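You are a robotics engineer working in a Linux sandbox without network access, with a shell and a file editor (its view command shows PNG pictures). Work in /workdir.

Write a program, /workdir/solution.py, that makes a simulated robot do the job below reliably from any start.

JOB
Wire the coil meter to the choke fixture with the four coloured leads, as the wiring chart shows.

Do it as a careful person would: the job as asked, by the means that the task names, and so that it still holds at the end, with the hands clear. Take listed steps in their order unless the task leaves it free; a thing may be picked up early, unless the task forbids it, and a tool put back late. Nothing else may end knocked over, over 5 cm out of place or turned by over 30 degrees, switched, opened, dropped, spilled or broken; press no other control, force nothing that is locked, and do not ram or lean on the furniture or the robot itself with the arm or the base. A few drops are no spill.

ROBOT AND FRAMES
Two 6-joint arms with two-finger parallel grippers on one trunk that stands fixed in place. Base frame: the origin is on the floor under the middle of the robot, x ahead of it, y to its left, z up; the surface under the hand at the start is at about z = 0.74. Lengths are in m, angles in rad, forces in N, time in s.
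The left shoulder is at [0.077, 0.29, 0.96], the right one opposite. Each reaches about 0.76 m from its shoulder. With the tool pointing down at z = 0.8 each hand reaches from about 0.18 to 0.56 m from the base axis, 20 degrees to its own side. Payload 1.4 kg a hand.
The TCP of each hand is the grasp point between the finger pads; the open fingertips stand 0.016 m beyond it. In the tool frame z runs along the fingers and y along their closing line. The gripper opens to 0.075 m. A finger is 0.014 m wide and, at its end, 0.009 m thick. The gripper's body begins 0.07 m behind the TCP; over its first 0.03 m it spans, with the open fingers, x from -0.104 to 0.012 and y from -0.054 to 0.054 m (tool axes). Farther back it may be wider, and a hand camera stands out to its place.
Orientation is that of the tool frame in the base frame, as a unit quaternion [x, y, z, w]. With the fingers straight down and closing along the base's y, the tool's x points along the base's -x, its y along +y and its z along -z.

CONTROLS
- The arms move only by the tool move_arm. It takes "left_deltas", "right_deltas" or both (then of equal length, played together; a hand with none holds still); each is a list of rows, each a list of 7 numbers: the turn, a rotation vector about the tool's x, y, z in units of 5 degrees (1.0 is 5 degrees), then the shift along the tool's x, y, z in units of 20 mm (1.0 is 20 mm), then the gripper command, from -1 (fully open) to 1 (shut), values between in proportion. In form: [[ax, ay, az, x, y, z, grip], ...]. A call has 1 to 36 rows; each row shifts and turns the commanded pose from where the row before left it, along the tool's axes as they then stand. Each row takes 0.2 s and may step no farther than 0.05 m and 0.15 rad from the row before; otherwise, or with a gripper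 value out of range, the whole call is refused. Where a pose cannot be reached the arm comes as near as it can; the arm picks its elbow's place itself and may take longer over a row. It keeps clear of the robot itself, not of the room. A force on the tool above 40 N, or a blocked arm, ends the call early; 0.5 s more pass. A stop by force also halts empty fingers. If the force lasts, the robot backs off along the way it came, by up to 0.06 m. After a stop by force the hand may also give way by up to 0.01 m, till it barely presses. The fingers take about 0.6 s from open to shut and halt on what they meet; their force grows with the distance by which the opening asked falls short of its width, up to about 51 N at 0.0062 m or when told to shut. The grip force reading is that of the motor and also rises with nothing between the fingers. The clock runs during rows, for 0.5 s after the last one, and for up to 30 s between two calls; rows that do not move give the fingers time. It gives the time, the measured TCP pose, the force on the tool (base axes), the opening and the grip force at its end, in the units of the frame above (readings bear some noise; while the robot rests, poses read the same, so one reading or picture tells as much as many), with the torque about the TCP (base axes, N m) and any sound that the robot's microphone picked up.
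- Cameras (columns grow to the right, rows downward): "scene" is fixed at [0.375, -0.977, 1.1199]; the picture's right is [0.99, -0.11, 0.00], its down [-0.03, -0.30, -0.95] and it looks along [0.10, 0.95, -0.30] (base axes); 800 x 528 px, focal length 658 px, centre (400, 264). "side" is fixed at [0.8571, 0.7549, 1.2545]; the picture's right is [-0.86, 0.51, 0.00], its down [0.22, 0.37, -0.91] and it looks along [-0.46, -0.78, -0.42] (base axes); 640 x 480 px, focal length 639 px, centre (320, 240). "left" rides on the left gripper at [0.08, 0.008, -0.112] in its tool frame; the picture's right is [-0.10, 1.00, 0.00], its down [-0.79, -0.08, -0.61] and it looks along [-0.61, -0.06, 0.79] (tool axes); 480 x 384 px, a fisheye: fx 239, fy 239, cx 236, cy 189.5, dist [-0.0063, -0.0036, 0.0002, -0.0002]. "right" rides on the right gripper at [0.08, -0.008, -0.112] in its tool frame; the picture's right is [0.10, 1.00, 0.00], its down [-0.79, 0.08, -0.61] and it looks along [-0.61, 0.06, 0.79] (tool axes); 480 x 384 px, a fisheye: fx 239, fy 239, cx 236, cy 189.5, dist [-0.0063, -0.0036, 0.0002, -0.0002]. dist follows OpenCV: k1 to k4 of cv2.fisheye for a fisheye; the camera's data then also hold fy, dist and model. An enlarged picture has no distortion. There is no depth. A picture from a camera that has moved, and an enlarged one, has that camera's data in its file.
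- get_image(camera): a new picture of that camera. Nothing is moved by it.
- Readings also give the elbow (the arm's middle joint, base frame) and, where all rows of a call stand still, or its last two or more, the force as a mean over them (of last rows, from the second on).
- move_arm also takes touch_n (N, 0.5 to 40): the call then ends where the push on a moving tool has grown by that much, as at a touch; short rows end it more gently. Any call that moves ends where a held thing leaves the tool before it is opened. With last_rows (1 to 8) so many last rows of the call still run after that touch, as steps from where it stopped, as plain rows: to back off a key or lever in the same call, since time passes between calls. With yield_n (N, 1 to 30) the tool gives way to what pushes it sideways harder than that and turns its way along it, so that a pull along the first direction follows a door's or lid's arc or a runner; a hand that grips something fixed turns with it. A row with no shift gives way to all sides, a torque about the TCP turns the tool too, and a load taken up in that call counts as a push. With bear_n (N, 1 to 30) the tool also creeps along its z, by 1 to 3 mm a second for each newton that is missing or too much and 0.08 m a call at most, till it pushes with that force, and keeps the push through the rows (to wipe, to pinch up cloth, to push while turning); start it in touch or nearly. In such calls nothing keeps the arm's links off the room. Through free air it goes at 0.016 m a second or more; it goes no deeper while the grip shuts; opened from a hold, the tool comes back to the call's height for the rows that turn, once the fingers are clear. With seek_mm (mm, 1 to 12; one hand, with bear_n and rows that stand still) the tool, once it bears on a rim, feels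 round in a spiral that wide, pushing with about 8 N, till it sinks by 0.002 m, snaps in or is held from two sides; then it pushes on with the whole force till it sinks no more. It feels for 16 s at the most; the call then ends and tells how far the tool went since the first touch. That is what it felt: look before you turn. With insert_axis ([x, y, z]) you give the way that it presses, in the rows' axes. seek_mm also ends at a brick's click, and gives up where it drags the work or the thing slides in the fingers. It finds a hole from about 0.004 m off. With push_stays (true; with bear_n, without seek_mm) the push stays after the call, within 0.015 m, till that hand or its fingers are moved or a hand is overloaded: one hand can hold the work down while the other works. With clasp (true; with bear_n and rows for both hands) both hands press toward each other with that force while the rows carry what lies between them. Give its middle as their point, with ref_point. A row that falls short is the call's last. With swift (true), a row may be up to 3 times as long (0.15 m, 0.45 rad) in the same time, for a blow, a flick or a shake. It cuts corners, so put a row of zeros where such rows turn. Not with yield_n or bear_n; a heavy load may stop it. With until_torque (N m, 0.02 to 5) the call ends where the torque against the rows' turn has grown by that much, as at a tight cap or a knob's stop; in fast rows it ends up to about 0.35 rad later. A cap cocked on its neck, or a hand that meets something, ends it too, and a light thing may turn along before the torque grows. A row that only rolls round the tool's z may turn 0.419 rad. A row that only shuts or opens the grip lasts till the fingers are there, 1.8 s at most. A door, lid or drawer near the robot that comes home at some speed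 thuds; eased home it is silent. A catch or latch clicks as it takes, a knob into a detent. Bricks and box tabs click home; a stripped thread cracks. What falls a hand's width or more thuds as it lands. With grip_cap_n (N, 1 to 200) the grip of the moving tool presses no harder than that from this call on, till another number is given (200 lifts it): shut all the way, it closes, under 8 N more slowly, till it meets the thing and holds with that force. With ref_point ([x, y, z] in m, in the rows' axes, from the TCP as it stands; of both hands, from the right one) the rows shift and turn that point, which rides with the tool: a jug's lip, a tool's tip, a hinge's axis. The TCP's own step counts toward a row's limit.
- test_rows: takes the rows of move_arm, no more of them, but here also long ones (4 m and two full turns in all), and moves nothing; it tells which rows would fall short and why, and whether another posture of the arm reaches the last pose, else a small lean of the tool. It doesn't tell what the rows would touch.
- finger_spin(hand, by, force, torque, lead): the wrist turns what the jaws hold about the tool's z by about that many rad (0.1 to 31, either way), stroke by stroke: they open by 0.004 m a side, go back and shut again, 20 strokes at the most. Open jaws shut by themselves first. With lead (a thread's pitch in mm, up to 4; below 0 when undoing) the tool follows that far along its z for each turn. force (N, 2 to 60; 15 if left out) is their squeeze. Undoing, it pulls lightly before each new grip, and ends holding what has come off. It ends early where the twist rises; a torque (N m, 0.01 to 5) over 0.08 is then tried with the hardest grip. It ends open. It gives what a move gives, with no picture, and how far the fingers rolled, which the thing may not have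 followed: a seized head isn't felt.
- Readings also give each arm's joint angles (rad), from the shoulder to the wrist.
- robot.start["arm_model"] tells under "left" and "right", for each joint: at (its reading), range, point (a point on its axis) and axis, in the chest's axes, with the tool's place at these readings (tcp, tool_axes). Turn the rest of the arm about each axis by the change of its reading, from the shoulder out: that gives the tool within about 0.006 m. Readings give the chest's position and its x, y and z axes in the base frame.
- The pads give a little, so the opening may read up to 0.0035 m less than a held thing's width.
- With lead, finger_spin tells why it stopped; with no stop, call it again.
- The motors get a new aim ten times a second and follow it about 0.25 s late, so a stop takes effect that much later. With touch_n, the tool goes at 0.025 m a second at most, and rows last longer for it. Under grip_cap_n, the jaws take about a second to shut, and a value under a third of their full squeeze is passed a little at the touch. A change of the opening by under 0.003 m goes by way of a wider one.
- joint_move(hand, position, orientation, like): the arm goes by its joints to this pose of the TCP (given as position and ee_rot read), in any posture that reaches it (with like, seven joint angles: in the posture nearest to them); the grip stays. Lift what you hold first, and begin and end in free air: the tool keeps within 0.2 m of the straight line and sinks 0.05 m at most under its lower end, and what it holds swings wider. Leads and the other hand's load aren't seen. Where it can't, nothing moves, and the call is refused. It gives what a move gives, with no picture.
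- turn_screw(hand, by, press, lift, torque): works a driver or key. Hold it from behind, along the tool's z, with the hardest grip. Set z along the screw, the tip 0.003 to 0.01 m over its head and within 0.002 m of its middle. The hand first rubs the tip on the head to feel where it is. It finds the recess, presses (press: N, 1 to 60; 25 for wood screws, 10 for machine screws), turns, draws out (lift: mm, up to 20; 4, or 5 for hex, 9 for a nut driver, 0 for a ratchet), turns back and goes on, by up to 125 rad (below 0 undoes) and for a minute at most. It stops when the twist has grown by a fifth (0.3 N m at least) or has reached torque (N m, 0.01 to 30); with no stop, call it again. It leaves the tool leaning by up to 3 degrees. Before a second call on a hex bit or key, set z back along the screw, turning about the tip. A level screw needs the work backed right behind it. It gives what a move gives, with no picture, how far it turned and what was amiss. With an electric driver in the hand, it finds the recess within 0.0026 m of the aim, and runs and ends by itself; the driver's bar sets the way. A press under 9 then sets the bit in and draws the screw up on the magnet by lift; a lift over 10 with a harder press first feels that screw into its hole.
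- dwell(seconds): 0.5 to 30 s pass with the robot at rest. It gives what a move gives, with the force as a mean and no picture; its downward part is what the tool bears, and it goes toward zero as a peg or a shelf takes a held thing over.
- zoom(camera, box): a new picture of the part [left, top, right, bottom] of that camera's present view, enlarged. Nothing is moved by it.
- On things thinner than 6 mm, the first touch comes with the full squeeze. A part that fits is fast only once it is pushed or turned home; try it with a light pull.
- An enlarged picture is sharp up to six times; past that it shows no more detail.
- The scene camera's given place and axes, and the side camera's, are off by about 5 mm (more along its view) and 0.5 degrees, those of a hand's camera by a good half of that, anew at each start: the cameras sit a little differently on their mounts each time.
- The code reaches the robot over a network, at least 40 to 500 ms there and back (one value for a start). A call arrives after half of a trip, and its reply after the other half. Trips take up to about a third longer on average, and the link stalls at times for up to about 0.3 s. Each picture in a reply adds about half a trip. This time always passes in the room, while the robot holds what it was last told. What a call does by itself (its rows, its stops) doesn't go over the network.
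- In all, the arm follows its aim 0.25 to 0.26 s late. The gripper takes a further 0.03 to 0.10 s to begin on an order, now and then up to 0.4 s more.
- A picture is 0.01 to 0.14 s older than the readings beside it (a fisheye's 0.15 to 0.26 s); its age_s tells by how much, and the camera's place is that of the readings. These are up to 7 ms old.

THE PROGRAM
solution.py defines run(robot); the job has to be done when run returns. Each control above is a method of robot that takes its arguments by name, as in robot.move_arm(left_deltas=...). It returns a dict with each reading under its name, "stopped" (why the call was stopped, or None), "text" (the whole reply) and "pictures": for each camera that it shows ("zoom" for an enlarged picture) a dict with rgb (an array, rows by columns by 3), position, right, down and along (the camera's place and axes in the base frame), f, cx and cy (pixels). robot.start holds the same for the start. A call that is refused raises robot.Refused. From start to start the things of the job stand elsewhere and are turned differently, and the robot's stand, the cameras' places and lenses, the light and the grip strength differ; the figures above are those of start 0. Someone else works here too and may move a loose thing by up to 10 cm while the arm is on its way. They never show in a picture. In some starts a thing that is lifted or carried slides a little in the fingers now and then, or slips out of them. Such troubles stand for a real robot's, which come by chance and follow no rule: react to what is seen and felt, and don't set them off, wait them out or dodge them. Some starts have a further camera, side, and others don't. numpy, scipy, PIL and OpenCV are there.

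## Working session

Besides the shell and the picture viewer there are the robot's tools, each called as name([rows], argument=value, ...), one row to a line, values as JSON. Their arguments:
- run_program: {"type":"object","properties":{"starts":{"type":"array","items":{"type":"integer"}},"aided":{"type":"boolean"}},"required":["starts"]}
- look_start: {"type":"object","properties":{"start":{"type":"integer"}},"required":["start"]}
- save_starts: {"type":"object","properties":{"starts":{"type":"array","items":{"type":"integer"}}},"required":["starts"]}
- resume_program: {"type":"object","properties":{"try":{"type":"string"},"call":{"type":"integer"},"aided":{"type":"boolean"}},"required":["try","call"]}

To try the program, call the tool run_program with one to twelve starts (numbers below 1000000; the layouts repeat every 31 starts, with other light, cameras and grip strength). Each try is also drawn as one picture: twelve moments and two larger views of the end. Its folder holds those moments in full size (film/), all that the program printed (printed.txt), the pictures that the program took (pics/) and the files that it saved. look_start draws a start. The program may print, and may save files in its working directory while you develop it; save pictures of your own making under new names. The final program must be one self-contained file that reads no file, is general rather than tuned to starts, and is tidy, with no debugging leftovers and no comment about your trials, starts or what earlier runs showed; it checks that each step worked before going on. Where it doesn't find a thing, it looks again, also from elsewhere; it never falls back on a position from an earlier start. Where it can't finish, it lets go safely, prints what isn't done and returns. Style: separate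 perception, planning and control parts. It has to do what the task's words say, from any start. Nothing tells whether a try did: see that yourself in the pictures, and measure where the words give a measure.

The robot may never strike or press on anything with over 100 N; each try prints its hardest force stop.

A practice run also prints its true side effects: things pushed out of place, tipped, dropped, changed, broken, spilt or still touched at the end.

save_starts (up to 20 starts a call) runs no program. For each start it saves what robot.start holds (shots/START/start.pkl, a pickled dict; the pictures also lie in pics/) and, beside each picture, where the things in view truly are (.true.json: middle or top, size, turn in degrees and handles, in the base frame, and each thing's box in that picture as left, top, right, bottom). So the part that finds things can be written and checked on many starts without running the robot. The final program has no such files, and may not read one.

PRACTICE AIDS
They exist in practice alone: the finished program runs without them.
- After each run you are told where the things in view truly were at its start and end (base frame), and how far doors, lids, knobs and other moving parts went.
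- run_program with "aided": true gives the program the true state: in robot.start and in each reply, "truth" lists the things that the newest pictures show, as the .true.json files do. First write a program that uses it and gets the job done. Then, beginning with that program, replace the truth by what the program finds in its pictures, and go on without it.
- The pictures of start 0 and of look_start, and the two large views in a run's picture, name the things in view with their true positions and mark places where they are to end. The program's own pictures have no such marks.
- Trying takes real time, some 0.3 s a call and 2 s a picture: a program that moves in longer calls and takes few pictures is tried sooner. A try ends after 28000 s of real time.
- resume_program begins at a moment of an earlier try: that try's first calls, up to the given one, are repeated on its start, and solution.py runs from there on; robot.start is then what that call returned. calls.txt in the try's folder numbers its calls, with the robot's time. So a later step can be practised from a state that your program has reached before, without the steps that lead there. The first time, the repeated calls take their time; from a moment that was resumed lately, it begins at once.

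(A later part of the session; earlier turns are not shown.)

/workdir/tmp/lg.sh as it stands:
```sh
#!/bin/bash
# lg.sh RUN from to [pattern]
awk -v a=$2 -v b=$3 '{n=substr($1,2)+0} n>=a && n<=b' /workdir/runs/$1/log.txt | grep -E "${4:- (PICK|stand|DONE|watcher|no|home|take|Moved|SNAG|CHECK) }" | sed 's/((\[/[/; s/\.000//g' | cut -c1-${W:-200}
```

```bash
cd /workdir; P=" (PICK|take|stand|watcher|SNAG) "; W=190 tmp/lg.sh 029_start59 1215 1301 "$P"; echo; W=190 tmp/lg.sh 029_start59 1056 1122 "$P";echo; W=190 tmp/lg.sh 029_start57 865 907 "$P"; grep -h "stop" runs/029_start59/log.txt | cut -c1-300
```

```text
#1215 2012s PICK blue left [0.311 0.579 0.746] 173.7 -32   None [0.486 0.454 0.747] -117.0 90) ([0.314 0.571 0.748] 94.0 96))
#1217 2016s take False 2.7 0.211 41.4 0.784 [0.307 0.577 0.747] 1.920 [0.486 0.454 0.747] -117.0 90) ([0.314 0.571 0.748] 94.0 96))
#1219 2018s take False 0.690 0.100 14.6 0.947 [0.307 0.577 0.748] 1.478 [0.486 0.454 0.747] -117.0 90) ([0.314 0.571 0.748] 94.0 96))
#1221 2020s take True 2.2 1.095 0.034 2.3 [0.309 0.579 0.752] 2.8 [0.486 0.454 0.747] -117.0 90) ([0.316 0.573 0.750] 110.0 102))
#1232 2040s watcher [0.341 -0.087 1.014]
#1235 2044s stand blue meter tip [-4.2 -1.8 34.8] lean [-12.1 -0.5 -56.0] held [-1.140 0.746 -0.784] [-0.1 11.3 0.1] [0.481 0.447 0.747] 156.0 90) ([0.454 0.174 0.849] 29.0 14))
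#1238 2049s stand blue meter tip [-3.4 0.7 10.9] lean [-3.8 0.2 -57.2] held [-2.0 0.8 -0.7] [-0.1 14.9 0.1] [0.481 0.447 0.747] 156.0 90) ([0.451 0.177 0.825] 29.0 2))
#1261 2091s PICK blue left [0.295 0.524 0.745] 174.8 -32   None [0.466 0.441 0.747] -143.0 90) ([0.297 0.517 0.746] 84.0 90))
#1263 2096s take False 1.092 2.9 39.8 0.358 [0.291 0.523 0.746] 1.430 [0.466 0.441 0.747] -143.0 90) ([0.297 0.517 0.746] 84.0 90))
#1265 2098s take False 1.327 1.250 16.0 0.329 [0.293 0.521 0.746] 2.5 [0.466 0.441 0.747] -143.0 90) ([0.297 0.517 0.746] 84.0 90))
#1267 2100s take True 1.795 1.298 0.150 3.2 [0.294 0.522 0.749] 3.7 [0.466 0.441 0.747] -142.0 90) ([0.299 0.519 0.750] 90.0 101))
#1277 2118s watcher [0.339 -0.087 1.014]
#1280 2122s stand blue meter tip [-12.4 -4.2 35.9] lean [-24.6 -0.1 -51.8] held [-1.4 0.6 0.8] [-0.2 24.9 0.1] [0.447 0.430 0.747] 171.0 90) ([0.451 0.172 0.849] 52.0 27))

#1056 1747s PICK blue left [0.392 0.339 0.744] 163.0 24  regrip ([0.367 0.362 0.746] -165.0) [0.393 0.336 0.747] -107.0 90) ([0.454 0.179 0.800] -82.0 2))
#1058 1752s take False 0.290 0.400 39.5 7.9 [0.393 0.338 0.744] 4.0 [0.393 0.336 0.747] -107.0 90) ([0.454 0.179 0.800] -82.0 2))
#1060 1754s take False 0.755 0.071 15.3 3.9 [0.393 0.337 0.745] 0.425 [0.393 0.336 0.747] -107.0 90) ([0.454 0.179 0.800] -82.0 2))
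#1062 1756s take True 2.2 1.234 0.510 0.399 [0.390 0.339 0.747] 0.175 [0.393 0.336 0.747] -107.0 90) ([0.454 0.179 0.800] -82.0 2))
#1074 1778s take True 6.9 1.335 5.6 6.1 [0.378 0.365 0.746] 4.1 [0.382 0.361 0.750] -37.0 102) ([0.453 0.179 0.800] -82.0 1))
#1077 1781s take True 5.6 0.325 0.102 17.2 [0.381 0.365 0.753] 28.1 [0.385 0.363 0.750] -23.0 103) ([0.453 0.179 0.800] -82.0 1))
#1081 1787s take True 6.2 0.233 0.087 11.8 [0.389 0.368 0.752] 24.1 [0.393 0.363 0.750] 56.0 102) ([0.453 0.179 0.800] -82.0 1))
#1084 1790s take True 6.7 0.409 0.225 5.2 [0.396 0.373 0.752] 16.4 [0.400 0.370 0.750] 69.0 102) ([0.453 0.179 0.800] -82.0 1))
#1087 1794s take True 6.4 0.452 0.685 8.6 [0.404 0.379 0.752] 20.5 [0.408 0.374 0.750] 73.0 102) ([0.453 0.179 0.800] -82.0 1))
#1099 1815s watcher [0.351 -0.321 1]
#1102 1818s stand blue fixture tip [2.2 -2.5 40.1] lean [-8.8 -1.0 -56.6] held [-2.4 0.8 -5.8] [0.2 10.5 -0.1] [0.471 -0.062 0.841] 152.0 10) ([0.453 0.179 0.800] -82.0 1))
#1122 1858s PICK blue left [0.345 0.304 0.745] -165.6 12  regrip ([0.337 0.302 0.746] -135.0) [0.346 0.300 0.749] -171.0 76) ([0.453 0.179 0.800] -82.0 0))

#865 1572s PICK blue right [0.324 -0.026 0.746] 166.3 0  regrip ([0.326 -0.116 0.746] -120.0) [0.503 0.029 0.800] -90.0 1) ([0.330 -0.025 0.747] 77.0 90))
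#867 1576s take False 1.010 1.460 39.0 0.479 [0.324 -0.027 0.746] 0.451 [0.503 0.029 0.800] -90.0 1) ([0.330 -0.025 0.747] 77.0 90))
#869 1578s take False 0.337 0.732 15.9 0.087 [0.324 -0.027 0.746] 0.420 [0.503 0.029 0.800] -90.0 1) ([0.330 -0.025 0.747] 77.0 90))
#871 1581s take True 0.247 0.665 0.147 0.122 [0.323 -0.026 0.746] 0.544 [0.503 0.029 0.800] -90.0 1) ([0.330 -0.025 0.747] 77.0 90))
#882 1602s take True 2.8 0.483 5.3 1.010 [0.332 -0.113 0.746] 12.2 [0.503 0.029 0.800] -90.0 0) ([0.343 -0.114 0.750] 131.0 102))
#889 1617s watcher [0.490 0.077 1]
#892 1621s stand blue fixture tip [-8.0 -1.2 36.5] lean [-9.6 0.6 -56.5] held [-2.9 -0.5 -3.2] [-0.5 10.1 0.0] [0.503 0.029 0.800] -90.0 0) ([0.506 -0.209 0.836] 129.0 10))
#907 1654s PICK blue right [0.326 -0.167 0.746] -152.5 -32   None [0.503 0.029 0.800] -91.0 0) ([0.333 -0.167 0.747] 118.0 90))
#988 1643s play left 2 [0.423 0.263 0.901] strain 0.896 F (-0.900 -0.300 -0.400) w 0.000 (stopped in row 1 (left hand): the held thing left the tool; the commanded pose is now the measured one)
#1159 1914s play left 7 [0.463 0.047 0.903] strain 57.9 F (1.500 -0.300 0.000) w 0.011 (stops so far: 1, the hardest at 40 N stopped in row 4 (left hand): the force on the tool passed its limit at 40 N (the readings are from after the stop); the commanded pose is now the measured one)
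#1160 1915s play left 2 [0.463 0.047 0.903] strain 1.592 F (0.800 -1.100 -0.400) w 0.026 (heard: thud stops so far: 1, the hardest at 40 N)
#1161 1917s play left 4 [0.463 0.049 0.931] strain 2.6 F (-3.2 2.7 -2.4) w 0.026 (stops so far: 1, the hardest at 40 N)
#1162 1919s play left 6 [0.427 0.057 0.836] strain 4.3 F (0.700 -0.100 0.600) w 0.026 (stops so far: 1, the hardest at 40 N)
#1165 1924s play left 11 [0.410 0.187 0.836] strain 1.326 F (0.000 0.400 0.300) w 0.026 (stops so far: 1, the hardest at 40 N)
#1167 1926s play left 5 [0.435 0.183 0.813] strain 3.5 F (-0.900 -0.200 1.400) w 0.026 (stops so far: 1, the hardest at 40 N)
#1169 1928s play left 2 [0.439 0.183 0.814] strain 0.961 F (0.900 0.300 0.500) w 0.026 (stops so far: 1, the hardest at 40 N)
#1171 1930s play left 1 [0.440 0.183 0.814] strain 0.137 F (-0.700 0.500 0.300) w 0.011 (stops so far: 1, the hardest at 40 N)
#1172 1937s play left 28 [0.443 0.183 0.837] strain 3.2 F (1.200 -0.700 -1.900) w 0.011 (heard: pop stops so far: 1, the hardest at 40 N)
#1173 1938s play left 4 [0.443 0.183 0.863] strain 3.5 F (-0.300 0.200 -1.500) w 0.011 (stops so far: 1, the hardest at 40 N)
#1174 1940s play right 2 [0.227 -0.499 0.991] strain 1.290 F (-0.300 -0.100 -0.100) w 0.026 (stops so far: 1, the hardest at 40 N)
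#1175 1941s play left 4 [0.444 0.209 0.908] strain 2.3 F (0.800 -0.100 -0.900) w 0.011 (stops so far: 1, the hardest at 40 N)
#1176 1943s play left 6 [0.446 0.250 0.913] strain 3.4 F (-1.900 -0.200 -0.800) w 0.011 (stops so far: 1, the hardest at 40 N)
#1177 1945s play left 7 [0.448 0.292 0.889] strain 6.3 F (-1.200 -0.200 -0.100) w 0.011 (stops so far: 1, the hardest at 40 N)
#1178 1947s play left 6 [0.447 0.294 0.935] strain 7.0 F (-0.300 0.000 -1.000) w 0.011 (stops so far: 1, the hardest at 40 N)
#1179 1949s play left 6 [0.449 0.293 1.000] strain 8.0 F (-1.700 0.400 -0.500) w 0.011 (stops so far: 1, the hardest at 40 N)
#1180 1951s play left 6 [0.451 0.293 1.055] strain 9.0 F (-1.800 0.100 -2.2) w 0.011 (stops so far: 1, the hardest at 40 N)
#1181 1953s play left 6 [0.453 0.291 1.113] strain 11.7 F (0.400 0.200 -0.900) w 0.011 (stops so far: 1, the hardest at 40 N)
#1182 1955s play left 6 [0.452 0.293 1.178] strain 10.2 F (1.500 0.400 2.1) w 0.011 (stops so far: 1, the hardest at 40 N)
#1183 1957s play left 6 [0.454 0.293 1.238] strain 11.8 F (1.300 0.700 0.900) w 0.011 (stops so far: 1, the hardest at 40 N)
#1184 1959s play left 5 [0.453 0.293 1.293] strain 11.0 F (-0.100 -0.500 1.600) w 0.011 (stops so far: 1, the hardest at 40 N)
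#1185 1960s play left 5 [0.5 0.3 1.3] strain 13.1 F (-1.400 -0.500 0.400) w 0.011 (stops so far: 1, the hardest at 40 N)
#1186 1962s play left 4 [0.4 0.4 1.3] strain 12.4 F (2.4 -0.600 2.7) w 0.011 (stops so far: 1, the hardest at 40 N)
#1187 1964s play left 4 [0.4 0.4 1.3] strain 14.1 F (0.000 -1.300 -1.700) w 0.011 (stops so far: 1, the hardest at 40 N)
#1188 1965s play left 5 [0.4 0.5 1.3] strain 12.4 F (-1.200 0.500 -2.3) w 0.011 (stops so far: 1, the hardest at 40 N)
#1189 1967s play left 5 [0.4 0.5 1.3] strain 11.7 F (0.100 -0.100 -0.700) w 0.011 (stops so far: 1, the hardest at 40 N)
#1190 1969s play left 5 [0.410 0.502 1.263] strain 11.3 F (-0.500 0.600 -0.200) w 0.011 (stops so far: 1, the hardest at 40 N)
#1191 1970s play left 5 [0.429 0.508 1.207] strain 10.2 F (1.000 0.700 2.1) w 0.011 (stops so far: 1, the hardest at 40 N)
#1192 1972s play left 5 [0.448 0.512 1.152] strain 9.0 F (0.200 0.300 -0.300) w 0.011 (stops so far: 1, the hardest at 40 N)
#1193 1974s play left 5 [0.468 0.517 1.098] strain 9.3 F (-0.300 -0.700 -0.900) w 0.011 (stops so far: 1, the hardest at 40 N)
#1194 1976s play left 5 [0.491 0.522 1.034] strain 8.4 F (-1.400 0.700 -1.200) w 0.011 (stops so far: 1, the hardest at 40 N)
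#1195 1977s play left 4 [0.508 0.526 0.988] strain 8.5 F (-2.8 -1.800 -1.800) w 0.011 (stops so far: 1, the hardest at 40 N)
#1196 1979s play left 5 [0.466 0.537 0.946] strain 8.0 F (2.4 0.900 1.000) w 0.011 (stops so far: 1, the hardest at 40 N)
#1197 1981s play left 5 [0.425 0.549 0.904] strain 8.8 F (-0.700 -1.000 0.100) w 0.011 (stops so far: 1, the hardest at 40 N)
#1198 1982s play left 5 [0.381 0.559 0.861] strain 6.5 F (-2.4 -2.6 0.500) w 0.011 (stops so far: 1, the hardest at 40 N)
#1199 1984s play left 5 [0.339 0.571 0.819] strain 7.0 F (-1.900 -1.600 -0.400) w 0.011 (stops so far: 1, the hardest at 40 N)
#1200 1986s play left 5 [0.318 0.576 0.762] strain 5.7 F (-0.100 0.300 1.400) w 0.011 (stops so far: 1, the hardest at 40 N)
#1201 1987s play left 4 [0.318 0.576 0.762] strain 7.9 F (1.100 0.300 3.6) w 0.011 (stops so far: 1, the hardest at 40 N)
#1202 1989s play right 5 [0.227 -0.499 1.028] strain 2.4 F (-0.400 0.900 -0.600) w 0.026 (stops so far: 1, the hardest at 40 N)
#1203 1990s play left 2 [0.318 0.577 0.762] strain 1.549 F (2.4 0.300 2.4) w 0.026 (stops so far: 1, the hardest at 40 N)
#1204 1992s play left 4 [0.317 0.576 0.787] strain 5.3 F (-1.000 0.300 -0.100) w 0.026 (stops so far: 1, the hardest at 40 N)
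#1205 1996s play left 18 [0.380 0.225 0.929] strain 2.2 F (1.100 0.600 -0.100) w 0.026 (stops so far: 1, the hardest at 40 N)
#1207 2001s play left 15 [0.315 0.576 0.841] strain 2.9 F (-0.400 0.000 0.200) w 0.026 (stops so far: 1, the hardest at 40 N)
#1210 2007s play left 19 [0.454 0.117 0.877] strain 3.9 F (-1.300 1.600 1.000) w 0.026 (stops so far: 1, the hardest at 40 N)
#1212 2012s play left 14 [0.330 0.470 0.936] strain 5.0 F (1.800 0.400 1.000) w 0.026 (stops so far: 1, the hardest at 40 N)
#1216 2016s play left 10 [0.318 0.577 0.799] strain 3.1 F (-1.300 -1.000 0.000) w 0.030 (stops so far: 1, the hardest at 40 N)
#1218 2018s play left 4 [0.315 0.577 0.773] strain 0.689 F (-2.5 -1.300 1.100) w 0.030 (stops so far: 1, the hardest at 40 N)
#1220 2020s play left 4 [0.315 0.578 0.763] strain 6.2 F (0.900 -0.300 2.4) w 0.030 (stops so far: 1, the hardest at 40 N)
#1222 2022s play left 2 [0.315 0.578 0.764] strain 0.666 F (-1.200 -0.300 0.500) w 0.011 (stops so far: 1, the hardest at 40 N)
#1223 2024s play left 5 [0.343 0.598 0.819] strain 3.3 F (-0.400 -0.100 0.200) w 0.011 (stops so far: 1, the hardest at 40 N)
#1224 2026s play left 5 [0.373 0.617 0.882] strain 2.1 F (-5.6 -2.9 -1.400) w 0.011 (stops so far: 1, the hardest at 40 N)
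#1225 2028s play left 5 [0.413 0.592 0.904] strain 5.2 F (1.500 0.500 -1.300) w 0.011 (stops so far: 1, the hardest at 40 N)
#1226 2029s play left 5 [0.454 0.529 0.910] strain 4.6 F (-2.5 -1.100 -1.200) w 0.011 (stops so far: 1, the hardest at 40 N)
#1227 2031s play left 5 [0.477 0.473 0.914] strain 4.3 F (2.1 0.500 0.400) w 0.011 (stops so far: 1, the hardest at 40 N)
#1228 2033s play left 5 [0.491 0.401 0.919] strain 3.3 F (2.5 0.300 0.000) w 0.011 (stops so far: 1, the hardest at 40 N)
#1229 2035s play left 5 [0.491 0.328 0.922] strain 2.7 F (1.400 0.800 0.400) w 0.011 (stops so far: 1, the hardest at 40 N)
#1230 2036s play left 5 [0.477 0.259 0.924] strain 1.934 F (1.800 0.300 -0.300) w 0.011 (stops so far: 1, the hardest at 40 N)
#1231 2038s play left 5 [0.449 0.194 0.924] strain 1.318 F (1.200 -1.000 -0.100) w 0.011 (stops so far: 1, the hardest at 40 N)
#1232 2040s play left 7 [0.441 0.181 0.859] strain 2.5 F (0.900 0.800 0.600) w 0.011 (stops so far: 1, the hardest at 40 N)
#1233 2044s play right 16 [0.343 -0.085 1.012] strain 3.2 F (1.500 1.300 1.100) w 0.075 (stops so far: 1, the hardest at 40 N)
#1236 2049s play left 10 [0.435 0.183 0.833] strain 3.1 F (0.400 0.900 0.200) w 0.011 (stops so far: 1, the hardest at 40 N)
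#1239 2052s play left 5 [0.437 0.181 0.863] strain 1.536 F (0.700 0.100 0.600) w 0.011 (stops so far: 1, the hardest at 40 N)
#1240 2056s play right 16 [0.228 -0.498 0.993] strain 3.2 F (-0.900 0.600 -1.300) w 0.075 (stops so far: 1, the hardest at 40 N)
#1241 2059s play left 7 [0.442 0.180 0.932] strain 5.5 F (-1.300 0.500 -0.300) w 0.011 (stops so far: 1, the hardest at 40 N)
#1242 2061s play left 6 [0.460 0.219 0.948] strain 8.1 F (-1.700 0.000 -0.900) w 0.011 (stops so far: 1, the hardest at 40 N)
#1243 2062s play left 5 [0.477 0.290 0.938] strain 8.8 F (-3.1 -0.300 -1.900) w 0.011 (stops so far: 1, the hardest at 40 N)
#1244 2064s play left 5 [0.479 0.363 0.927] strain 10.3 F (-4.8 -0.300 -1.800) w 0.011 (stops so far: 1, the hardest at 40 N)
#1245 2066s play left 5 [0.466 0.435 0.916] strain 11.0 F (-5.3 -1.400 -1.300) w 0.011 (stops so far: 1, the hardest at 40 N)
#1246 2068s play left 5 [0.436 0.504 0.905] strain 10.5 F (-1.900 0.400 -0.400) w 0.011 (stops so far: 1, the hardest at 40 N)
#1247 2070s play left 6 [0.389 0.547 0.871] strain 14.1 F (4.3 2.0 0.700) w 0.011 (stops so far: 1, the hardest at 40 N)
#1248 2071s play left 5 [0.348 0.524 0.814] strain 10.8 F (0.300 -0.300 0.200) w 0.011 (stops so far: 1, the hardest at 40 N)
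#1249 2073s play left 5 [0.305 0.517 0.762] strain 8.0 F (2.5 0.600 2.1) w 0.011 (stops so far: 1, the hardest at 40 N)
#1250 2074s play left 4 [0.302 0.516 0.761] strain 6.8 F (1.800 0.500 4.8) w 0.011 (stops so far: 1, the hardest at 40 N)
#1251 2076s play left 2 [0.300 0.515 0.762] strain 5.0 F (1.400 -0.400 2.4) w 0.026 (stops so far: 1, the hardest at 40 N)
#1252 2077s play left 4 [0.296 0.514 0.785] strain 8.0 F (1.500 0.600 -0.600) w 0.026 (stops so far: 1, the hardest at 40 N)
#1253 2081s play left 15 [0.385 0.223 0.930] strain 3.7 F (0.900 -1.300 0.400) w 0.026 (stops so far: 1, the hardest at 40 N)
#1255 2086s play left 13 [0.298 0.515 0.840] strain 1.847 F (0.200 -0.300 0.000) w 0.026 (stops so far: 1, the hardest at 40 N)
#1259 2091s play left 11 [0.475 0.461 0.842] strain 3.6 F (-2.6 -0.500 -0.700) w 0.026 (stops so far: 1, the hardest at 40 N)
#1262 2096s play left 14 [0.300 0.525 0.796] strain 2.5 F (0.400 -0.400 0.900) w 0.030 (stops so far: 1, the hardest at 40 N)
#1264 2098s play left 4 [0.299 0.522 0.773] strain 0.404 F (-0.400 0.100 1.500) w 0.030 (stops so far: 1, the hardest at 40 N)
#1266 2100s play left 5 [0.300 0.520 0.760] strain 5.6 F (-2.3 -1.100 4.9) w 0.030 (stops so far: 1, the hardest at 40 N)
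#1268 2102s play left 2 [0.300 0.520 0.761] strain 1.464 F (0.000 1.000 0.700) w 0.011 (stops so far: 1, the hardest at 40 N)
#1269 2104s play left 5 [0.310 0.524 0.815] strain 3.6 F (0.400 0.900 -0.500) w 0.011 (stops so far: 1, the hardest at 40 N)
#1270 2105s play left 5 [0.321 0.530 0.888] strain 3.3 F (0.600 -0.300 -0.200) w 0.011 (stops so far: 1, the hardest at 40 N)
#1271 2107s play left 5 [0.360 0.492 0.898] strain 3.8 F (2.3 0.500 0.000) w 0.011 (stops so far: 1, the hardest at 40 N)
#1272 2109s play left 5 [0.392 0.446 0.896] strain 3.4 F (1.300 0.300 -0.800) w 0.011 (stops so far: 1, the hardest at 40 N)
#1273 2111s play left 5 [0.422 0.381 0.897] strain 4.0 F (-0.700 1.000 -0.100) w 0.011 (stops so far: 1, the hardest at 40 N)
#1274 2112s play left 5 [0.441 0.313 0.903] strain 2.1 F (1.400 0.000 -0.200) w 0.011 (stops so far: 1, the hardest at 40 N)
#1275 2114s play left 5 [0.446 0.254 0.911] strain 2.7 F (1.900 -0.700 0.100) w 0.011 (stops so far: 1, the hardest at 40 N)
#1276 2116s play left 5 [0.441 0.179 0.925] strain 2.4 F (2.8 -1.600 0.000) w 0.011 (stops so far: 1, the hardest at 40 N)
#1277 2118s play left 7 [0.440 0.178 0.859] strain 4.4 F (-0.100 0.200 0.500) w 0.011 (stops so far: 1, the hardest at 40 N)
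#1278 2122s play right 16 [0.339 -0.086 1.010] strain 3.8 F (1.800 1.200 1.200) w 0.075 (stops so far: 1, the hardest at 40 N)
#1281 2125s play left 4 [0.439 0.178 0.887] strain 2.6 F (-0.400 -0.200 -1.000) w 0.011 (stops so far: 1, the hardest at 40 N)
#1282 2129s play right 16 [0.227 -0.498 0.992] strain 2.6 F (0.400 -0.500 0.100) w 0.075 (stops so far: 1, the hardest at 40 N)
#1283 2132s play left 7 [0.456 0.198 0.924] strain 3.4 F (1.900 -0.700 0.700) w 0.011 (stops so far: 1, the hardest at 40 N)
#1284 2134s play left 5 [0.486 0.261 0.924] strain 2.5 F (-0.300 -0.700 -0.100) w 0.011 (stops so far: 1, the hardest at 40 N)
#1285 2135s play left 5 [0.505 0.332 0.923] strain 3.2 F (-1.600 0.300 -0.400) w 0.011 (stops so far: 1, the hardest at 40 N)
#1286 2137s play left 5 [0.507 0.407 0.919] strain 3.7 F (-2.6 -0.100 -0.500) w 0.011 (stops so far: 1, the hardest at 40 N)
#1287 2139s play left 5 [0.492 0.480 0.914] strain 4.0 F (-1.500 -0.700 -0.600) w 0.011 (stops so far: 1, the hardest at 40 N)
#1288 2140s play left 5 [0.468 0.539 0.908] strain 4.4 F (-1.200 -0.200 -0.200) w 0.011 (stops so far: 1, the hardest at 40 N)
#1289 2142s play left 5 [0.425 0.574 0.880] strain 5.6 F (1.500 0.200 -0.100) w 0.011 (stops so far: 1, the hardest at 40 N)
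#1290 2144s play left 5 [0.386 0.554 0.831] strain 4.0 F (0.100 0.400 0.800) w 0.011 (stops so far: 1, the hardest at 40 N)
#1291 2146s play left 5 [0.361 0.542 0.765] strain 1.750 F (0.800 0.000 2.7) w 0.011 (stops so far: 1, the hardest at 40 N)
#1292 2147s play left 4 [0.361 0.542 0.765] strain 9.9 F (-1.100 -0.700 5.0) w 0.011 (stops so far: 1, the hardest at 40 N)
#1293 2148s play left 2 [0.361 0.543 0.767] strain 1.408 F (-2.6 -1.200 0.100) w 0.026 (stops so far: 1, the hardest at 40 N)
#1294 2150s play left 5 [0.361 0.543 0.790] strain 6.5 F (0.700 0.600 -0.800) w 0.026 (stops so far: 1, the hardest at 40 N)
#1295 2154s play left 16 [0.386 0.223 0.931] strain 4.9 F (1.400 0.000 0.800) w 0.026 (stops so far: 1, the hardest at 40 N)
#1297 2159s play left 14 [0.356 0.543 0.841] strain 3.7 F (0.900 -0.200 0.900) w 0.026 (stops so far: 1, the hardest at 40 N)
#1301 2163s play left 9 [0.229 0.500 0.990] strain 2.5 F (0.800 0.200 0.600) w 0.026 (stops so far: 1, the hardest at 40 N)
```

```bash
cd /workdir; P=" (PICK|take|play) "; W=175 tmp/lg.sh 029_start59 361 388 "$P"; grep -n -A12 "def finger_profile" src/*.py; grep -n "PLUG_RADIUS\b.*=\|FINGERTIP.*=" src/p[0-4]*.py | head; cat tmp/m.py; ls runs/029_start59/pics | sed -n 1,5p
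```

```text
#361 613s PICK red right [0.372 -0.110 0.745] 173.3 0   None [0.366 -0.097 0.746] 73.0 90) ([0.369 -0.113 0.746] 82.0 90))
#362 618s play right 12 [0.372 -0.101 0.797] strain 2.6 F (0.500 0.200 0.700) w 0.045 
#363 618s take False 2.2 1.279 42.6 3.8 [0.370 -0.110 0.744] 8.1 [0.366 -0.097 0.746] 73.0 90) ([0.369 -0.113 0.746] 82.0 90))
#364 620s play right 4 [0.369 -0.103 0.769] strain 1.540 F (-0.400 0.300 0) w 0.045 
#365 620s take False 1.007 0.530 15.9 3.2 [0.371 -0.111 0.744] 12.1 [0.366 -0.097 0.746] 73.0 90) ([0.369 -0.113 0.746] 82.0 90))
#366 622s play right 5 [0.370 -0.104 0.752] strain 0.762 F (-0.200 -0.100 2.8) w 0.045 
#367 624s play right 2 [0.370 -0.104 0.752] strain 4.6 F (-0.200 -0.700 2.9) w 0.045 
#368 624s take True 0.125 0.794 0.026 0.756 [0.371 -0.111 0.743] 12.1 [0.366 -0.097 0.746] 73.0 90) ([0.369 -0.113 0.746] 82.0 90))
#369 630s play right 2 [0.370 -0.104 0.753] strain 1.750 F (0.100 -1 2.1) w 0.024 
#370 631s play right 1 [0.371 -0.104 0.752] strain 1.964 F (1.700 0.400 0.500) w 0.031 
#371 633s play right 5 [0.369 -0.104 0.770] strain 3.1 F (1.500 -0.100 -0.600) w 0.031 
#372 634s play right 1 [0.369 -0.100 0.770] strain 4.3 F (0.200 1.400 0) w 0 
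#373 636s play right 5 [0.373 -0.099 0.766] strain 12.8 F (-2.2 0.400 5.4) w 0 
#374 638s play right 1 [0.372 -0.097 0.768] strain 15.1 F (-0.500 -0.500 0) w 0.040 
#375 639s play right 3 [0.372 -0.098 0.767] strain 3.6 F (1.100 1.400 -0.800) w 0.040 
#376 640s play right 4 [0.373 -0.099 0.797] strain 1.604 F (1.500 1.100 0.600) w 0.040 
#377 642s play right 6 [0.369 -0.098 0.838] strain 0.856 F (0.900 0.600 0) w 0.040 
#379 642s PICK red right [0.370 -0.110 0.745] 177.8 0  regrip ([0.322 -0.148 0.746] 165.0) [0.364 -0.099 0.747] 81.0 90) ([0.366 -0.114 0.747] 86.0 90))
#380 647s play right 9 [0.370 -0.110 0.798] strain 3.4 F (0 -0.500 0.100) w 0.019 
#381 647s take False 1.390 2.1 43.9 3.7 [0.369 -0.112 0.745] 8.1 [0.364 -0.099 0.747] 81.0 90) ([0.366 -0.114 0.747] 86.0 90))
#382 649s play right 4 [0.368 -0.111 0.770] strain 1.058 F (1.400 0 0.200) w 0.019 
#383 649s take False 0.526 0.187 15.7 0.208 [0.368 -0.111 0.744] 8.1 [0.364 -0.099 0.747] 81.0 90) ([0.366 -0.114 0.747] 86.0 90))
#384 651s play right 5 [0.369 -0.109 0.764] strain 12.2 F (-1.800 -0.900 5.9) w 0.019 
#385 653s play right 5 [0.368 -0.109 0.792] strain 2.2 F (-0.300 -0.600 -0.100) w 0.019 
#386 655s play right 8 [0.366 -0.112 0.843] strain 1.171 F (1.300 0.300 -1.100) w 0.019 
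#388 655s PICK red right [0.370 -0.111 0.745] 177.7 12  regrip ([0.322 -0.148 0.746] 165.0) [0.364 -0.099 0.747] 80.0 90) ([0.366 -0.114 0.747] 86.0 90))
src/p30_plugs.py:14:def finger_profile(z):
src/p30_plugs.py-15-    """How thick a finger is, and how far back along the tool's x it reaches, at the tool's z."""
src/p30_plugs.py-16-    return (np.interp(z, [-0.036, -0.011, FINGERTIP], [0.016, 0.0076, 0.0026]),
src/p30_plugs.py-17-            np.interp(z, [-0.054, -0.015, FINGERTIP], [-0.095, -0.028, -FINGER_HALF]))
src/p30_plugs.py-18-
src/p30_plugs.py-19-
src/p30_plugs.py-20-def behind_fingers(fingers, eye, points, margin=0.0008):
src/p30_plugs.py-21-    lines = points[:, None] + np.linspace(0, 0.045, 31)[:, None] * unit(eye - points)[:, None]
src/p30_plugs.py-22-    x, y, z = np.moveaxis(fingers.pose.local(lines), -1, 0)
src/p30_plugs.py-23-    out, (thick, rear) = np.abs(y) - fingers.width / 2, finger_profile(z)
src/p30_plugs.py-24-    return np.any((out > -margin) & (out < thick + margin) & (x > rear - margin)
src/p30_plugs.py-25-                  & (x < FINGER_HALF + margin) & (z < FINGERTIP + margin), axis=1)
src/p30_plugs.py-26-
src/p30_plugs.py:10:FINGERTIP, FINGER_HALF = 0.0148, 0.0065
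src/p30_plugs.py:25:                  & (x < FINGER_HALF + margin) & (z < FINGERTIP + margin), axis=1)
src/p30_plugs.py:63:PLUG_RADIUS, PLUG_HALF, SLEEVE_LENGTH, PIN_LENGTH = 0.0065, 0.015, 0.01, 0.014
from lib import *
T=[]
a=sys.argv[1:]; sc=.8
if '.' in a[-1]: sc=float(a.pop())
for x in a:
    if ':' in x: name,x=x.split(':'); R=Run(name if '_' in name else name.replace('s','_start'))
    n=min((k for k in R.files if k>=int(x)),default=max(R.files)); im=R.img(n); cv2.putText(im,f'{name} {n}',(5,25),0,.8,(255,0,255),2); T.append(cv2.resize(im,None,fx=sc,fy=sc,interpolation=cv2.INTER_AREA))
mont(T,'/workdir/tmp/a.png',4 if sc>.7 else 6 if sc<.6 else 5)
000_left.json
000_left.png
000_right.json
000_right.png
000_scene.json
```

```bash
cd /workdir; cat src/p30_plugs.py
```

```text
# ======================================================================
# Perception: the fingers
# ======================================================================

# A finger's outline as its camera sees it: tool x, distance out from the pad, tool z.
FINGER_CORNERS = 1e-3 * np.array([[7.6, 15.95, -36.2], [5.9, 7.47, -11.35], [6.2, 2.58, 14.8],
                                  [6.2, 0, 14.8], [-6.7, 0, 14.8], [-28, 0, -15.2]])
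FINGERTIP, FINGER_HALF = 0.0148, 0.0065
Fingers = namedtuple("Fingers", "pose width")


def finger_profile(z):
    """How thick a finger is, and how far back along the tool's x it reaches, at the tool's z."""
    return (np.interp(z, [-0.036, -0.011, FINGERTIP], [0.016, 0.0076, 0.0026]),
            np.interp(z, [-0.054, -0.015, FINGERTIP], [-0.095, -0.028, -FINGER_HALF]))


def behind_fingers(fingers, eye, points, margin=0.0008):
    lines = points[:, None] + np.linspace(0, 0.045, 31)[:, None] * unit(eye - points)[:, None]
    x, y, z = np.moveaxis(fingers.pose.local(lines), -1, 0)
    out, (thick, rear) = np.abs(y) - fingers.width / 2, finger_profile(z)
    return np.any((out > -margin) & (out < thick + margin) & (x > rear - margin)
                  & (x < FINGER_HALF + margin) & (z < FINGERTIP + margin), axis=1)


def finger_edges(opening):
    edges = []
    for side in (-1, 1):
        corners = (FINGER_CORNERS + [0, opening / 2, 0]) * [1, side, 1]
        for k, count, out in ((0, 16, (0, side, 0)), (1, 16, (0, side, 0)), (2, 3, (0, 0, 1)),
                              (4, 16, (0, -side, 0))):
            run = corners[k + 1] - corners[k]
            edges += [(corners[k] + share * run, unit(run), out)
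                      for share in np.linspace(0, 1, count + 4)[2:-2]]
    return np.array(edges).transpose(1, 0, 2)


def locate_camera(view, opening):
    """Where a hand camera truly sits, from its view of the fingers (all in the tool frame)."""
    points, tangents, rising = finger_edges(opening)
    image = 50 * np.log(view.rgb.max(axis=2) + 15)
    _, normals = edge_normals(view, points, tangents, rising)
    ahead, sideways = unit(-view.pose.p), np.array([0.0, 1.0, 0.0])
    grid = np.stack(np.meshgrid(np.arange(-18, 19, 2), *[np.arange(-12, 13)] * 2), axis=-1)
    shifts = 1e-3 * grid.reshape(-1, 3) @ [ahead, np.cross(ahead, sideways), sideways]
    pixels = view.project(points + shifts[:, None])
    smooth = cv2.GaussianBlur(image, (0, 0), 1.5)
    contrast = sample(smooth, pixels + 2.5 * normals) - sample(smooth, pixels - 2.5 * normals)
    guess = Pose(shifts[np.clip(contrast, -20, 20).mean(axis=1).argmax()])
    fit = fit_outline(view, image,
                      lambda pose: (pose.apply(points), tangents, rising, np.ones(len(points))),
                      guess, [0.01] * 3 + [1e-5] * 3, [4, 3, 2, 1.5], 4)
    return view.pose.p - fit.pose.p if fit.met.mean() > 0.55 else None


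# ======================================================================
# Perception: the plugs
# ======================================================================

# A plug's frame: origin amid its body, z along the pin, y level or along the closing line.
PLUG_RADIUS, PLUG_HALF, SLEEVE_LENGTH, PIN_LENGTH = 0.0065, 0.015, 0.01, 0.014
COLOURS = ("red", "yellow", "blue", "green")

# What is known of a plug: its pose, the covariance of three shifts and three turns along its
# own axes, and the share of its outline that was last seen.
Track = namedtuple("Track", "pose doubt seen")


def expected(pose, shifts, turns):
    """A track from a pose and the doubt in it: three shifts, and the turns about x and y."""
    return Track(pose, np.diag(np.r_[shifts, turns, 1e-3] ** 2), 0.0)


def widened(track, shifts, turns):
    return track._replace(doubt=track.doubt + expected(track.pose, shifts, turns).doubt)


def tint(rgb, colour):
    """How strongly pixels have a lead's colour: about 50 on the lead, under 10 elsewhere."""
    r, g, b = np.moveaxis(rgb, -1, 0)
    excess = {"red": r - np.maximum(g, b) - 1.5 * np.maximum(g - b, 0),
              "yellow": np.minimum(r, g) - b - np.abs(r - g),
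              "blue": b - np.maximum(r, g),
              "green": 1.3 * (g - np.maximum(r, b))}[colour]
    return (100 * np.maximum(excess, 0) / (np.maximum(np.maximum(r, g), b) + 15)).astype(np.float32)


def coloured(rgb, colour):
    """From 0 to 1: whether pixels belong to a lead of this colour."""
    return np.clip((tint(rgb, colour) - 12) / 16, 0, 1)


def lying_plug(place, pin_heading, pitch=0.0):
    """The pose of a plug on its side, with x upwards and the pin raised by pitch."""
    pin = bearing(pin_heading)
    return Pose(place, np.column_stack([UP, np.cross(pin, UP), pin]) @ rotation([0, pitch, 0]))


def levelled(plug):
    return lying_plug(plug.p, heading(plug.R[:, 2]))


def upright_plug(socket, azimuth, gap):
    """The pose of a plug whose body is by gap over a socket, with x against the azimuth."""
    back = -bearing(azimuth)
    return Pose(socket + (gap + PLUG_HALF) * UP, np.column_stack([back, np.cross(-UP, back), -UP]))


def tip_of(plug):
    return plug.apply([0, 0, PLUG_HALF + PIN_LENGTH])


def plug_edges():
    """A plug's outline as seen from its x side: points, tangents and the way into the plug."""
    edges = []
    for across in np.array([[0, -1.0, 0], [0, 1.0, 0]]):
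        edges += [(PLUG_RADIUS * across + z * UP, UP, -across)
                  for z in np.linspace(-0.9, 0.9, 20) * PLUG_HALF]
        edges += [(across * (0.004 - 0.0012 * share) - (PLUG_HALF + share * SLEEVE_LENGTH) * UP,
                   UP, -across) for share in np.linspace(0.25, 0.85, 6)]
        for end, shares in ((1, np.linspace(0.42, 0.8, 7)), (-1, np.linspace(0.68, 0.8, 4))):
            for share in shares:
                out = share * across + [np.sqrt(1 - share ** 2), 0, 0]
                edges.append((0.92 * PLUG_RADIUS * out + end * PLUG_HALF * UP, np.cross(UP, out),
                              -end * UP))
    return np.array(edges).transpose(1, 0, 2)


PLUG_EDGES = plug_edges()


def plug_outline(eye, pose, fingers):
    """A plug's outline from an eye; parts hidden by its body or the fingers weigh nothing."""
    x, y, z = pose.local(eye)
    edges = PLUG_EDGES.copy()
    along = edges[0, :, 2]
    edges[:, along * z > 0, 0] *= -1
    beyond = (-along - PLUG_HALF) * np.hypot(x, y)
    shown = (beyond <= 0) | (beyond > 0.95 * PLUG_RADIUS * abs(z))
    points, tangents, rising = edges @ (pose.R @ rotation(np.arctan2(y, x) * UP)).T
    if fingers is not None:
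        shown &= ~behind_fingers(fingers, eye, points + pose.p)
    return points + pose.p, tangents, rising, shown.astype(float)


def likely_turns(view, track):
    """Turns about a plug's x and y that its doubt allows and that look different, with their cost."""
    pose, spread = track.pose, np.sqrt(np.diag(track.doubt)[3:5])
    ranges = [0.1 * np.arange(-n, n + 1) for n in np.minimum(30 * spread, [31, 13]).astype(int)]
    turns = np.array(list(itertools.product(*ranges)))
    costs = np.sum((turns / spread) ** 2, axis=1)
    turns, costs = turns[np.argsort(costs)], np.sort(costs)
    axes = pose.R @ Rotation.from_euler("XY", turns).as_matrix()
    looks = (view.project(pose.p + 0.02 * axes[..., 2]) - view.project(pose.p)) / view.scale_at(pose.p)
    _, firsts = np.unique(np.round(looks / 0.0018), axis=0, return_index=True)
    return [(axes[k], costs[k]) for k in firsts if costs[k] < 10]


def search_plug(view, image, track, fingers):
    """The pose within a track's doubt at which a plug's outline fits the image best.

    Colour behind the tail, and none before the pin, tell the two ends apart.
    """
    pose, scale = track.pose, view.scale_at(track.pose.p)
    middle, cell = view.project(pose.p), max(scale / 900, 1)
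    slopes = (view.project(pose.apply(1e-4 * np.eye(3))) - middle).T / 1e-4
    spread = slopes @ track.doubt[:3, :3] @ slopes.T + cell ** 2 * np.eye(2)
    reach, size = int(3 * np.sqrt(spread.diagonal().max()) / cell), int(0.05 * scale / cell)
    grid = cell * np.stack(np.meshgrid(*[np.arange(-reach - size, reach + size + 1)] * 2), axis=-1)
    patch = sample(cv2.GaussianBlur(image, (0, 0), 0.4 * cell), middle + grid)
    layers = np.array([*np.moveaxis(edge_directions(patch), -1, 0), np.clip(patch / 40, 0, 1)])
    windows = np.lib.stride_tricks.sliding_window_view(layers, (2 * reach + 1,) * 2, axis=(1, 2))
    offsets = grid[size:-size, size:-size]
    far = np.sum(offsets @ np.linalg.inv(spread) * offsets, axis=-1)
    penalty = np.float32(0.008 * far + (far > 10))
    marks = np.outer([-1, 1], np.linspace(0.024, 0.033, 4)).ravel()

    def gather(layer, pixels, weights):
        cells = np.clip(np.round((pixels - middle) / cell).astype(int) + size, 0, 2 * size)
        return np.tensordot(np.float32(weights), windows[layer, cells[:, 1], cells[:, 0]], 1)

    best, result = 0.2, None
    for axes, cost in likely_turns(view, track):
        points, tangents, rising, shown = plug_outline(view.pose.p, Pose(pose.p, axes), fingers)
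        if shown.sum() < 16:
            continue
        pixels, normals = edge_normals(view, points, tangents, rising)
        score = (sum(gather(k, pixels, normals[:, k] * shown / shown.sum()) for k in (0, 1))
                 + gather(2, view.project(pose.p + np.outer(marks, axes[:, 2])), -0.04 * np.sign(marks))
                 - penalty - 0.008 * cost)
        if score.max() > best:
            best, offset = score.max(), offsets.reshape(-1, 2)[score.argmax()]
            shift = track.doubt[:3, :3] @ slopes.T @ np.linalg.solve(spread, offset)
            result = Pose(pose.apply(shift), axes)
    return result


def sight_plug(view, colour, track, fingers=None, least=0.55):
    """A track improved by what a view shows; None if less than least of the outline is there."""
    image = np.minimum(tint(view.rgb, colour), 60)
    guess = search_plug(view, image, track, fingers)
    if guess is None:
        return None
    wide = max(2.5, 0.0018 * view.scale_at(guess.p))
    loose = np.clip(np.sqrt(np.diag(track.doubt)), [0.001] * 3 + [0.03, 0.03, 0], [0.01] * 3 + [0.2] * 3)
    fit = fit_outline(view, image, lambda pose: plug_outline(view.pose.p, pose, fingers), guess, loose,
                      [wide, 0.7 * wide, max(0.4 * wide, 2.2), 2.2], 2.0)
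    seen = fit.met.sum() / max(plug_outline(view.pose.p, fit.pose, fingers)[3].sum(), 20)

    ray = fit.pose.local(view.pose.p)
    across = unit(np.cross(ray, UP))
    noise = 4 * fit.doubt + np.diag([0.0003] * 3 + [0.012] * 3) ** 2
    noise[:3, :3] += 0.03 ** 2 * np.outer(ray, ray)
    noise[3:, 3:] += 0.25 ** 2 * np.outer(across, across)
    change = np.eye(6)
    change[:3, :3] = fit.pose.R.T @ track.pose.R
    doubt = change @ track.doubt @ change.T
    x, y, z = track.pose.R.T @ fit.pose.R[:, 2]
    miss = np.r_[(fit.pose.p - track.pose.p) @ fit.pose.R, np.arctan2(-y, z), np.arcsin(x), 0]
    kept = noise @ np.linalg.inv(doubt + noise)
    back = -kept @ miss
    note("sight", colour, seen, int(fit.met.sum()), miss * [1e3, 1e3, 1e3, 57.3, 57.3, 0], back * [1e3, 1e3, 1e3, 57.3, 57.3, 0])  # DEV
    if seen < least:
        return None
    return Track(fit.pose @ Pose(back[:3], rotation(back[3:])), kept @ doubt, seen)


def thick_spots(view, colour):
    """Rays to where a view from above shows a lead's colour as thick as a plug, thickest first."""
    plan = Plan(view, BENCH + PLUG_RADIUS, 0.0016)
    mask = plan.of(coloured(view.rgb, colour)) * plan.valid
    narrow, wide = (cv2.GaussianBlur(mask, (0, 0), blur / plan.cell) for blur in (0.005, 0.016))
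    cells = peaks(np.where(wide < 0.6, narrow + 0.3 * wide, 0), 0.01 / plan.cell, 0.55)
    return [unit(plan.points[cell] - view.pose.p) for cell in cells[:8]]


def plug_near(view, colour, place, depth_doubt, pitch_doubt, least):
    """The plug, lying any way round, whose middle a view shows at about this place; or None."""
    prior = expected(lying_plug(place, 0), [0.003] * 3, [3, pitch_doubt])
    ray = unit(prior.pose.local(view.pose.p))
    prior.doubt[:3, :3] += depth_doubt ** 2 * np.outer(ray, ray)
    return sight_plug(view, colour, prior, least=least)


def cable_points(view, colour):
    """Where a view from above shows a lead, as points on the bench."""
    mask = coloured(view.rgb, colour) > 0.4
    points = view.on_level(np.argwhere(mask)[:, ::-1], BENCH)
    return 0.004 * np.unique(np.round(points / 0.004), axis=0)


def cable_runs(points, plugs):
    """The unbroken runs of cable points that lead away from some plugs."""
    near = points[np.linalg.norm(points - plugs[0], axis=1) < 0.36]
    labels = fclusterdata(np.vstack([plugs, near])[:, :2], 0.013, "distance")
    return [run for label in set(labels[:len(plugs)]) if len(run := near[labels[len(plugs):] == label])]


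def cable_holds(points, end):
    """Where a cable lies straight and alone, posed like a plug pointing to its end, and how far that is."""
    points = points[np.linalg.norm(points - end, axis=1) < 0.22]
    if not len(points):
        return
    apart = cdist(points, points)
    ways = dijkstra(apart * (apart < 0.013), indices=np.linalg.norm(points - end, axis=1).argmin())
    for way in np.arange(0.06, 0.2, 0.015):
        k = np.abs(ways - way).argmin()
        around = apart[k] < 0.02
        if abs(ways[k] - way) < 0.005 and around.sum() > 7 and np.ptp(ways[around]) < 0.06:
            middle = points[around].mean(axis=0)
            hold = lying_plug(middle + PLUG_RADIUS * UP, heading(ways[around] @ (middle - points[around])))
            if np.abs(hold.local(points[around])[:, 1]).max() < 0.008:
                yield hold, way


def cable_at(view, colour, hold):
    """A hold on a cable, shifted sideways to where a close view shows the cable; or None."""
    points = view.on_level(np.argwhere(coloured(view.rgb, colour) > 0.5)[:, ::-1], BENCH + 0.003)
    _, aside, along = hold.local(points).T
    aside = aside[(np.abs(aside) < 0.02) & (np.abs(along) < 0.008)]
    return hold.shifted(np.median(aside) * hold.R[:, 1]) if len(aside) > 20 else None


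def leads_beside(view, plug, opening):
    """Whether fingers with this opening would come down on some lead beside a plug."""
    across = np.outer([-1, 1], opening / 2 + np.array([0, 0.002, 0.004])).ravel()
    places = np.stack(np.meshgrid([-0.003], across, np.linspace(-0.018, 0.008, 9)), axis=-1)
    rgb = sample(view.rgb, view.project(plug.apply(places[:, 0])))
    return max(coloured(rgb, colour).max() for colour in COLOURS) > 0.6


def standing_gap(view, colour, socket, fingers=None):
    """How far the body of the plug in a socket is above the panel; None if there is none."""
    plug = upright_plug(socket, heading(socket - view.pose.p), 0.003)
    track = sight_plug(view, colour, expected(plug, [0.0004, 0.0008, 0.004], [0.02, 0.02]), fingers, 0.45)
    return None if track is None else track.pose.p[2] - PLUG_HALF - socket[2]


def distinct(tracks):
    """The tracks that are not None, and of those that show the same plug only the first."""
    kept = []
    for track in filter(None, tracks):
        if all(np.linalg.norm(track.pose.p - other.pose.p) > 0.011 for other in kept):
            kept.append(track)
    return kept
```

```bash
cd /workdir; P=" (PICK|take|play|CABLE) "; W=175 tmp/lg.sh 029_start57 338 375 "$P" | grep -v "take False"; W=175 tmp/lg.sh 029_start57 484 510 "$P"; cd tmp; python m.py 029s57:336 345 354 372 482 487 489 497 500 654 657 667 0.6
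```

```text
#338 661s PICK red right [0.412 -0.342 0.746] 163.0 0   None [0.425 -0.322 0.747] -107.0 90) ([0.422 -0.337 0.747] -106.0 90))
#339 665s play right 5 [0.416 -0.338 0.797] strain 3.6 F (-3.9 0.100 -0.600) w 0.043 
#341 668s play right 4 [0.412 -0.335 0.773] strain 1.867 F (0.400 -0.600 0.400) w 0.043 
#343 670s play right 5 [0.412 -0.335 0.754] strain 1.454 F (0.700 -1 3.0) w 0.043 
#344 672s play right 2 [0.412 -0.336 0.753] strain 4.0 F (-0.600 0.900 3.6) w 0.043 
#345 672s take True 0.571 1.592 0.069 0.175 [0.410 -0.344 0.744] 2.2 [0.425 -0.322 0.747] -107.0 90) ([0.422 -0.337 0.747] -106.0 90))
#346 678s play right 2 [0.412 -0.334 0.754] strain 2.2 F (-0.800 -0.900 1.600) w 0.024 
#347 680s play right 1 [0.412 -0.336 0.754] strain 1.263 F (-0.800 -0.500 0) w 0.031 
#348 681s play right 5 [0.410 -0.332 0.771] strain 4.0 F (0 -0.400 0.200) w 0.031 
#349 683s play right 1 [0.412 -0.332 0.772] strain 1.990 F (-0.600 -0.600 -0.200) w 0 
#350 685s play right 5 [0.414 -0.333 0.765] strain 9.9 F (-0.700 0.200 5.0) w 0 
#351 686s play right 1 [0.412 -0.334 0.757] strain 0.981 F (-0.200 0.300 -0.100) w 0.040 
#352 687s play right 2 [0.412 -0.334 0.757] strain 1.384 F (-1.700 -0.100 -1) w 0.040 
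#353 689s play right 4 [0.412 -0.334 0.785] strain 1.742 F (0.100 0.500 -0.900) w 0.040 
#354 691s play right 6 [0.410 -0.334 0.841] strain 2.6 F (1.300 -0.600 0.300) w 0.040 
#356 691s PICK red right [0.416 -0.325 0.746] 163.0 0   None [0.426 -0.320 0.747] -107.0 90) ([0.420 -0.338 0.746] -110.0 90))
#357 696s play right 6 [0.413 -0.334 0.798] strain 1.592 F (-2.4 1 0.200) w 0.049 
#359 698s play right 4 [0.413 -0.336 0.772] strain 1.575 F (-1.200 -0.800 0.100) w 0.049 
#361 701s play right 5 [0.412 -0.337 0.753] strain 1.039 F (0.600 0.500 3.1) w 0.049 
#362 702s play right 2 [0.412 -0.335 0.753] strain 4.2 F (-3.7 0.800 4.2) w 0.049 
#363 702s take True 0.147 0.808 0.042 0.244 [0.415 -0.325 0.743] 1.470 [0.426 -0.320 0.747] -107.0 90) ([0.420 -0.338 0.746] -110.0 90))
#364 709s play right 2 [0.413 -0.335 0.754] strain 0.871 F (0.200 0 0.700) w 0.023 
#365 710s play right 1 [0.414 -0.334 0.754] strain 2.2 F (0.300 0.100 1.200) w 0.030 
#366 712s play right 5 [0.411 -0.333 0.770] strain 4.2 F (-0.100 0.200 -1.300) w 0.030 
#367 714s play right 1 [0.412 -0.333 0.771] strain 0.897 F (-0.900 0.300 -0.100) w 0 
#368 715s play right 5 [0.415 -0.338 0.765] strain 10.1 F (1.900 0 4.5) w 0 
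#369 717s play right 1 [0.413 -0.339 0.761] strain 6.6 F (-0.400 -0.200 1.500) w 0.040 
#370 718s play right 2 [0.413 -0.340 0.762] strain 2.9 F (1.700 0.600 -1.100) w 0.040 
#371 720s play right 4 [0.412 -0.342 0.792] strain 2.4 F (0.500 -0.600 -0.900) w 0.040 
#372 722s play right 6 [0.411 -0.338 0.839] strain 1.388 F (1.100 0 0.200) w 0.040 
#374 722s PICK red right [0.416 -0.327 0.746] 162.7 0   None [0.426 -0.321 0.747] -107.0 90) ([0.420 -0.338 0.747] -113.0 90))
#375 726s play right 6 [0.414 -0.335 0.798] strain 2.4 F (-2.8 -0.300 0.800) w 0.048 
#484 908s PICK red right [0.480 -0.376 0.747] 155.6 0   ([0.521 -0.416 0.746] 180.0) [0.418 -0.321 0.747] -110.0 90) ([0.414 -0.335 0.747] -114.0 90))
#485 911s play right 7 [0.482 -0.375 0.798] strain 3.3 F (-1.100 0.700 0.600) w 0.026 
#487 914s play right 4 [0.479 -0.377 0.773] strain 1.166 F (-0.500 0.800 0.300) w 0.026 
#489 915s play right 2 [0.477 -0.376 0.771] strain 2.1 F (0.500 -0.100 0) w 0.026 
#490 917s play right 5 [0.480 -0.377 0.757] strain 2.7 F (-1.700 0.100 1.800) w 0.026 
#491 919s play right 2 [0.481 -0.375 0.757] strain 1.617 F (0.900 0.900 2.2) w 0.002 
#491 919s CABLE [0.479 -0.377 0.747] [0.481 -0.375 0.757] 1.700
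#492 920s play right 2 [0.481 -0.375 0.757] strain 2.2 F (-0.300 0.900 0.300) w 0.026 
#493 922s play right 4 [0.479 -0.375 0.783] strain 4.7 F (-0.600 -0.300 0.300) w 0.026 
#494 924s play right 7 [0.418 -0.363 0.918] strain 1.808 F (1.800 -0.100 -0.400) w 0.026 
#495 924s PICK red right [0.519 -0.361 0.747] 165.6 0   ([0.521 -0.416 0.746] 180.0) [0.418 -0.322 0.746] -107.0 90) ([0.414 -0.336 0.746] -112.0 90))
#496 928s play right 8 [0.522 -0.360 0.800] strain 4.4 F (-3.0 0.500 -0.200) w 0.026 
#498 930s play right 4 [0.518 -0.361 0.770] strain 2.8 F (-4.5 0.800 0.400) w 0.026 
#500 932s play right 2 [0.519 -0.364 0.774] strain 1.778 F (-2.7 -0.100 -0.300) w 0.026 
#501 934s play right 5 [0.518 -0.365 0.753] strain 0.752 F (-0.200 -0.200 0.500) w 0.026 
#502 935s play right 2 [0.519 -0.364 0.753] strain 2.5 F (0.900 0.800 2.9) w 0.026 
#503 937s play right 2 [0.519 -0.364 0.754] strain 1.578 F (-0.500 0.300 1.500) w 0.002 
#503 937s CABLE [0.519 -0.364 0.747] [0.519 -0.364 0.754] 1.500
#504 938s play right 2 [0.519 -0.364 0.754] strain 1.792 F (1.200 0.600 -0.500) w 0.026 
#505 940s play right 4 [0.518 -0.364 0.780] strain 4.3 F (-1.600 0.100 0.100) w 0.026 
#506 942s play right 6 [0.515 -0.365 0.839] strain 1.683 F (2.3 -0.500 -0.400) w 0.026 
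#508 944s play right 4 [0.478 -0.374 0.839] strain 1.717 F (1.700 -0.100 0.400) w 0.026 
#510 944s PICK red right [0.409 -0.331 0.748] 162.4 0   None [0.418 -0.323 0.746] -107.0 90) ([0.413 -0.336 0.746] -112.0 90))
```

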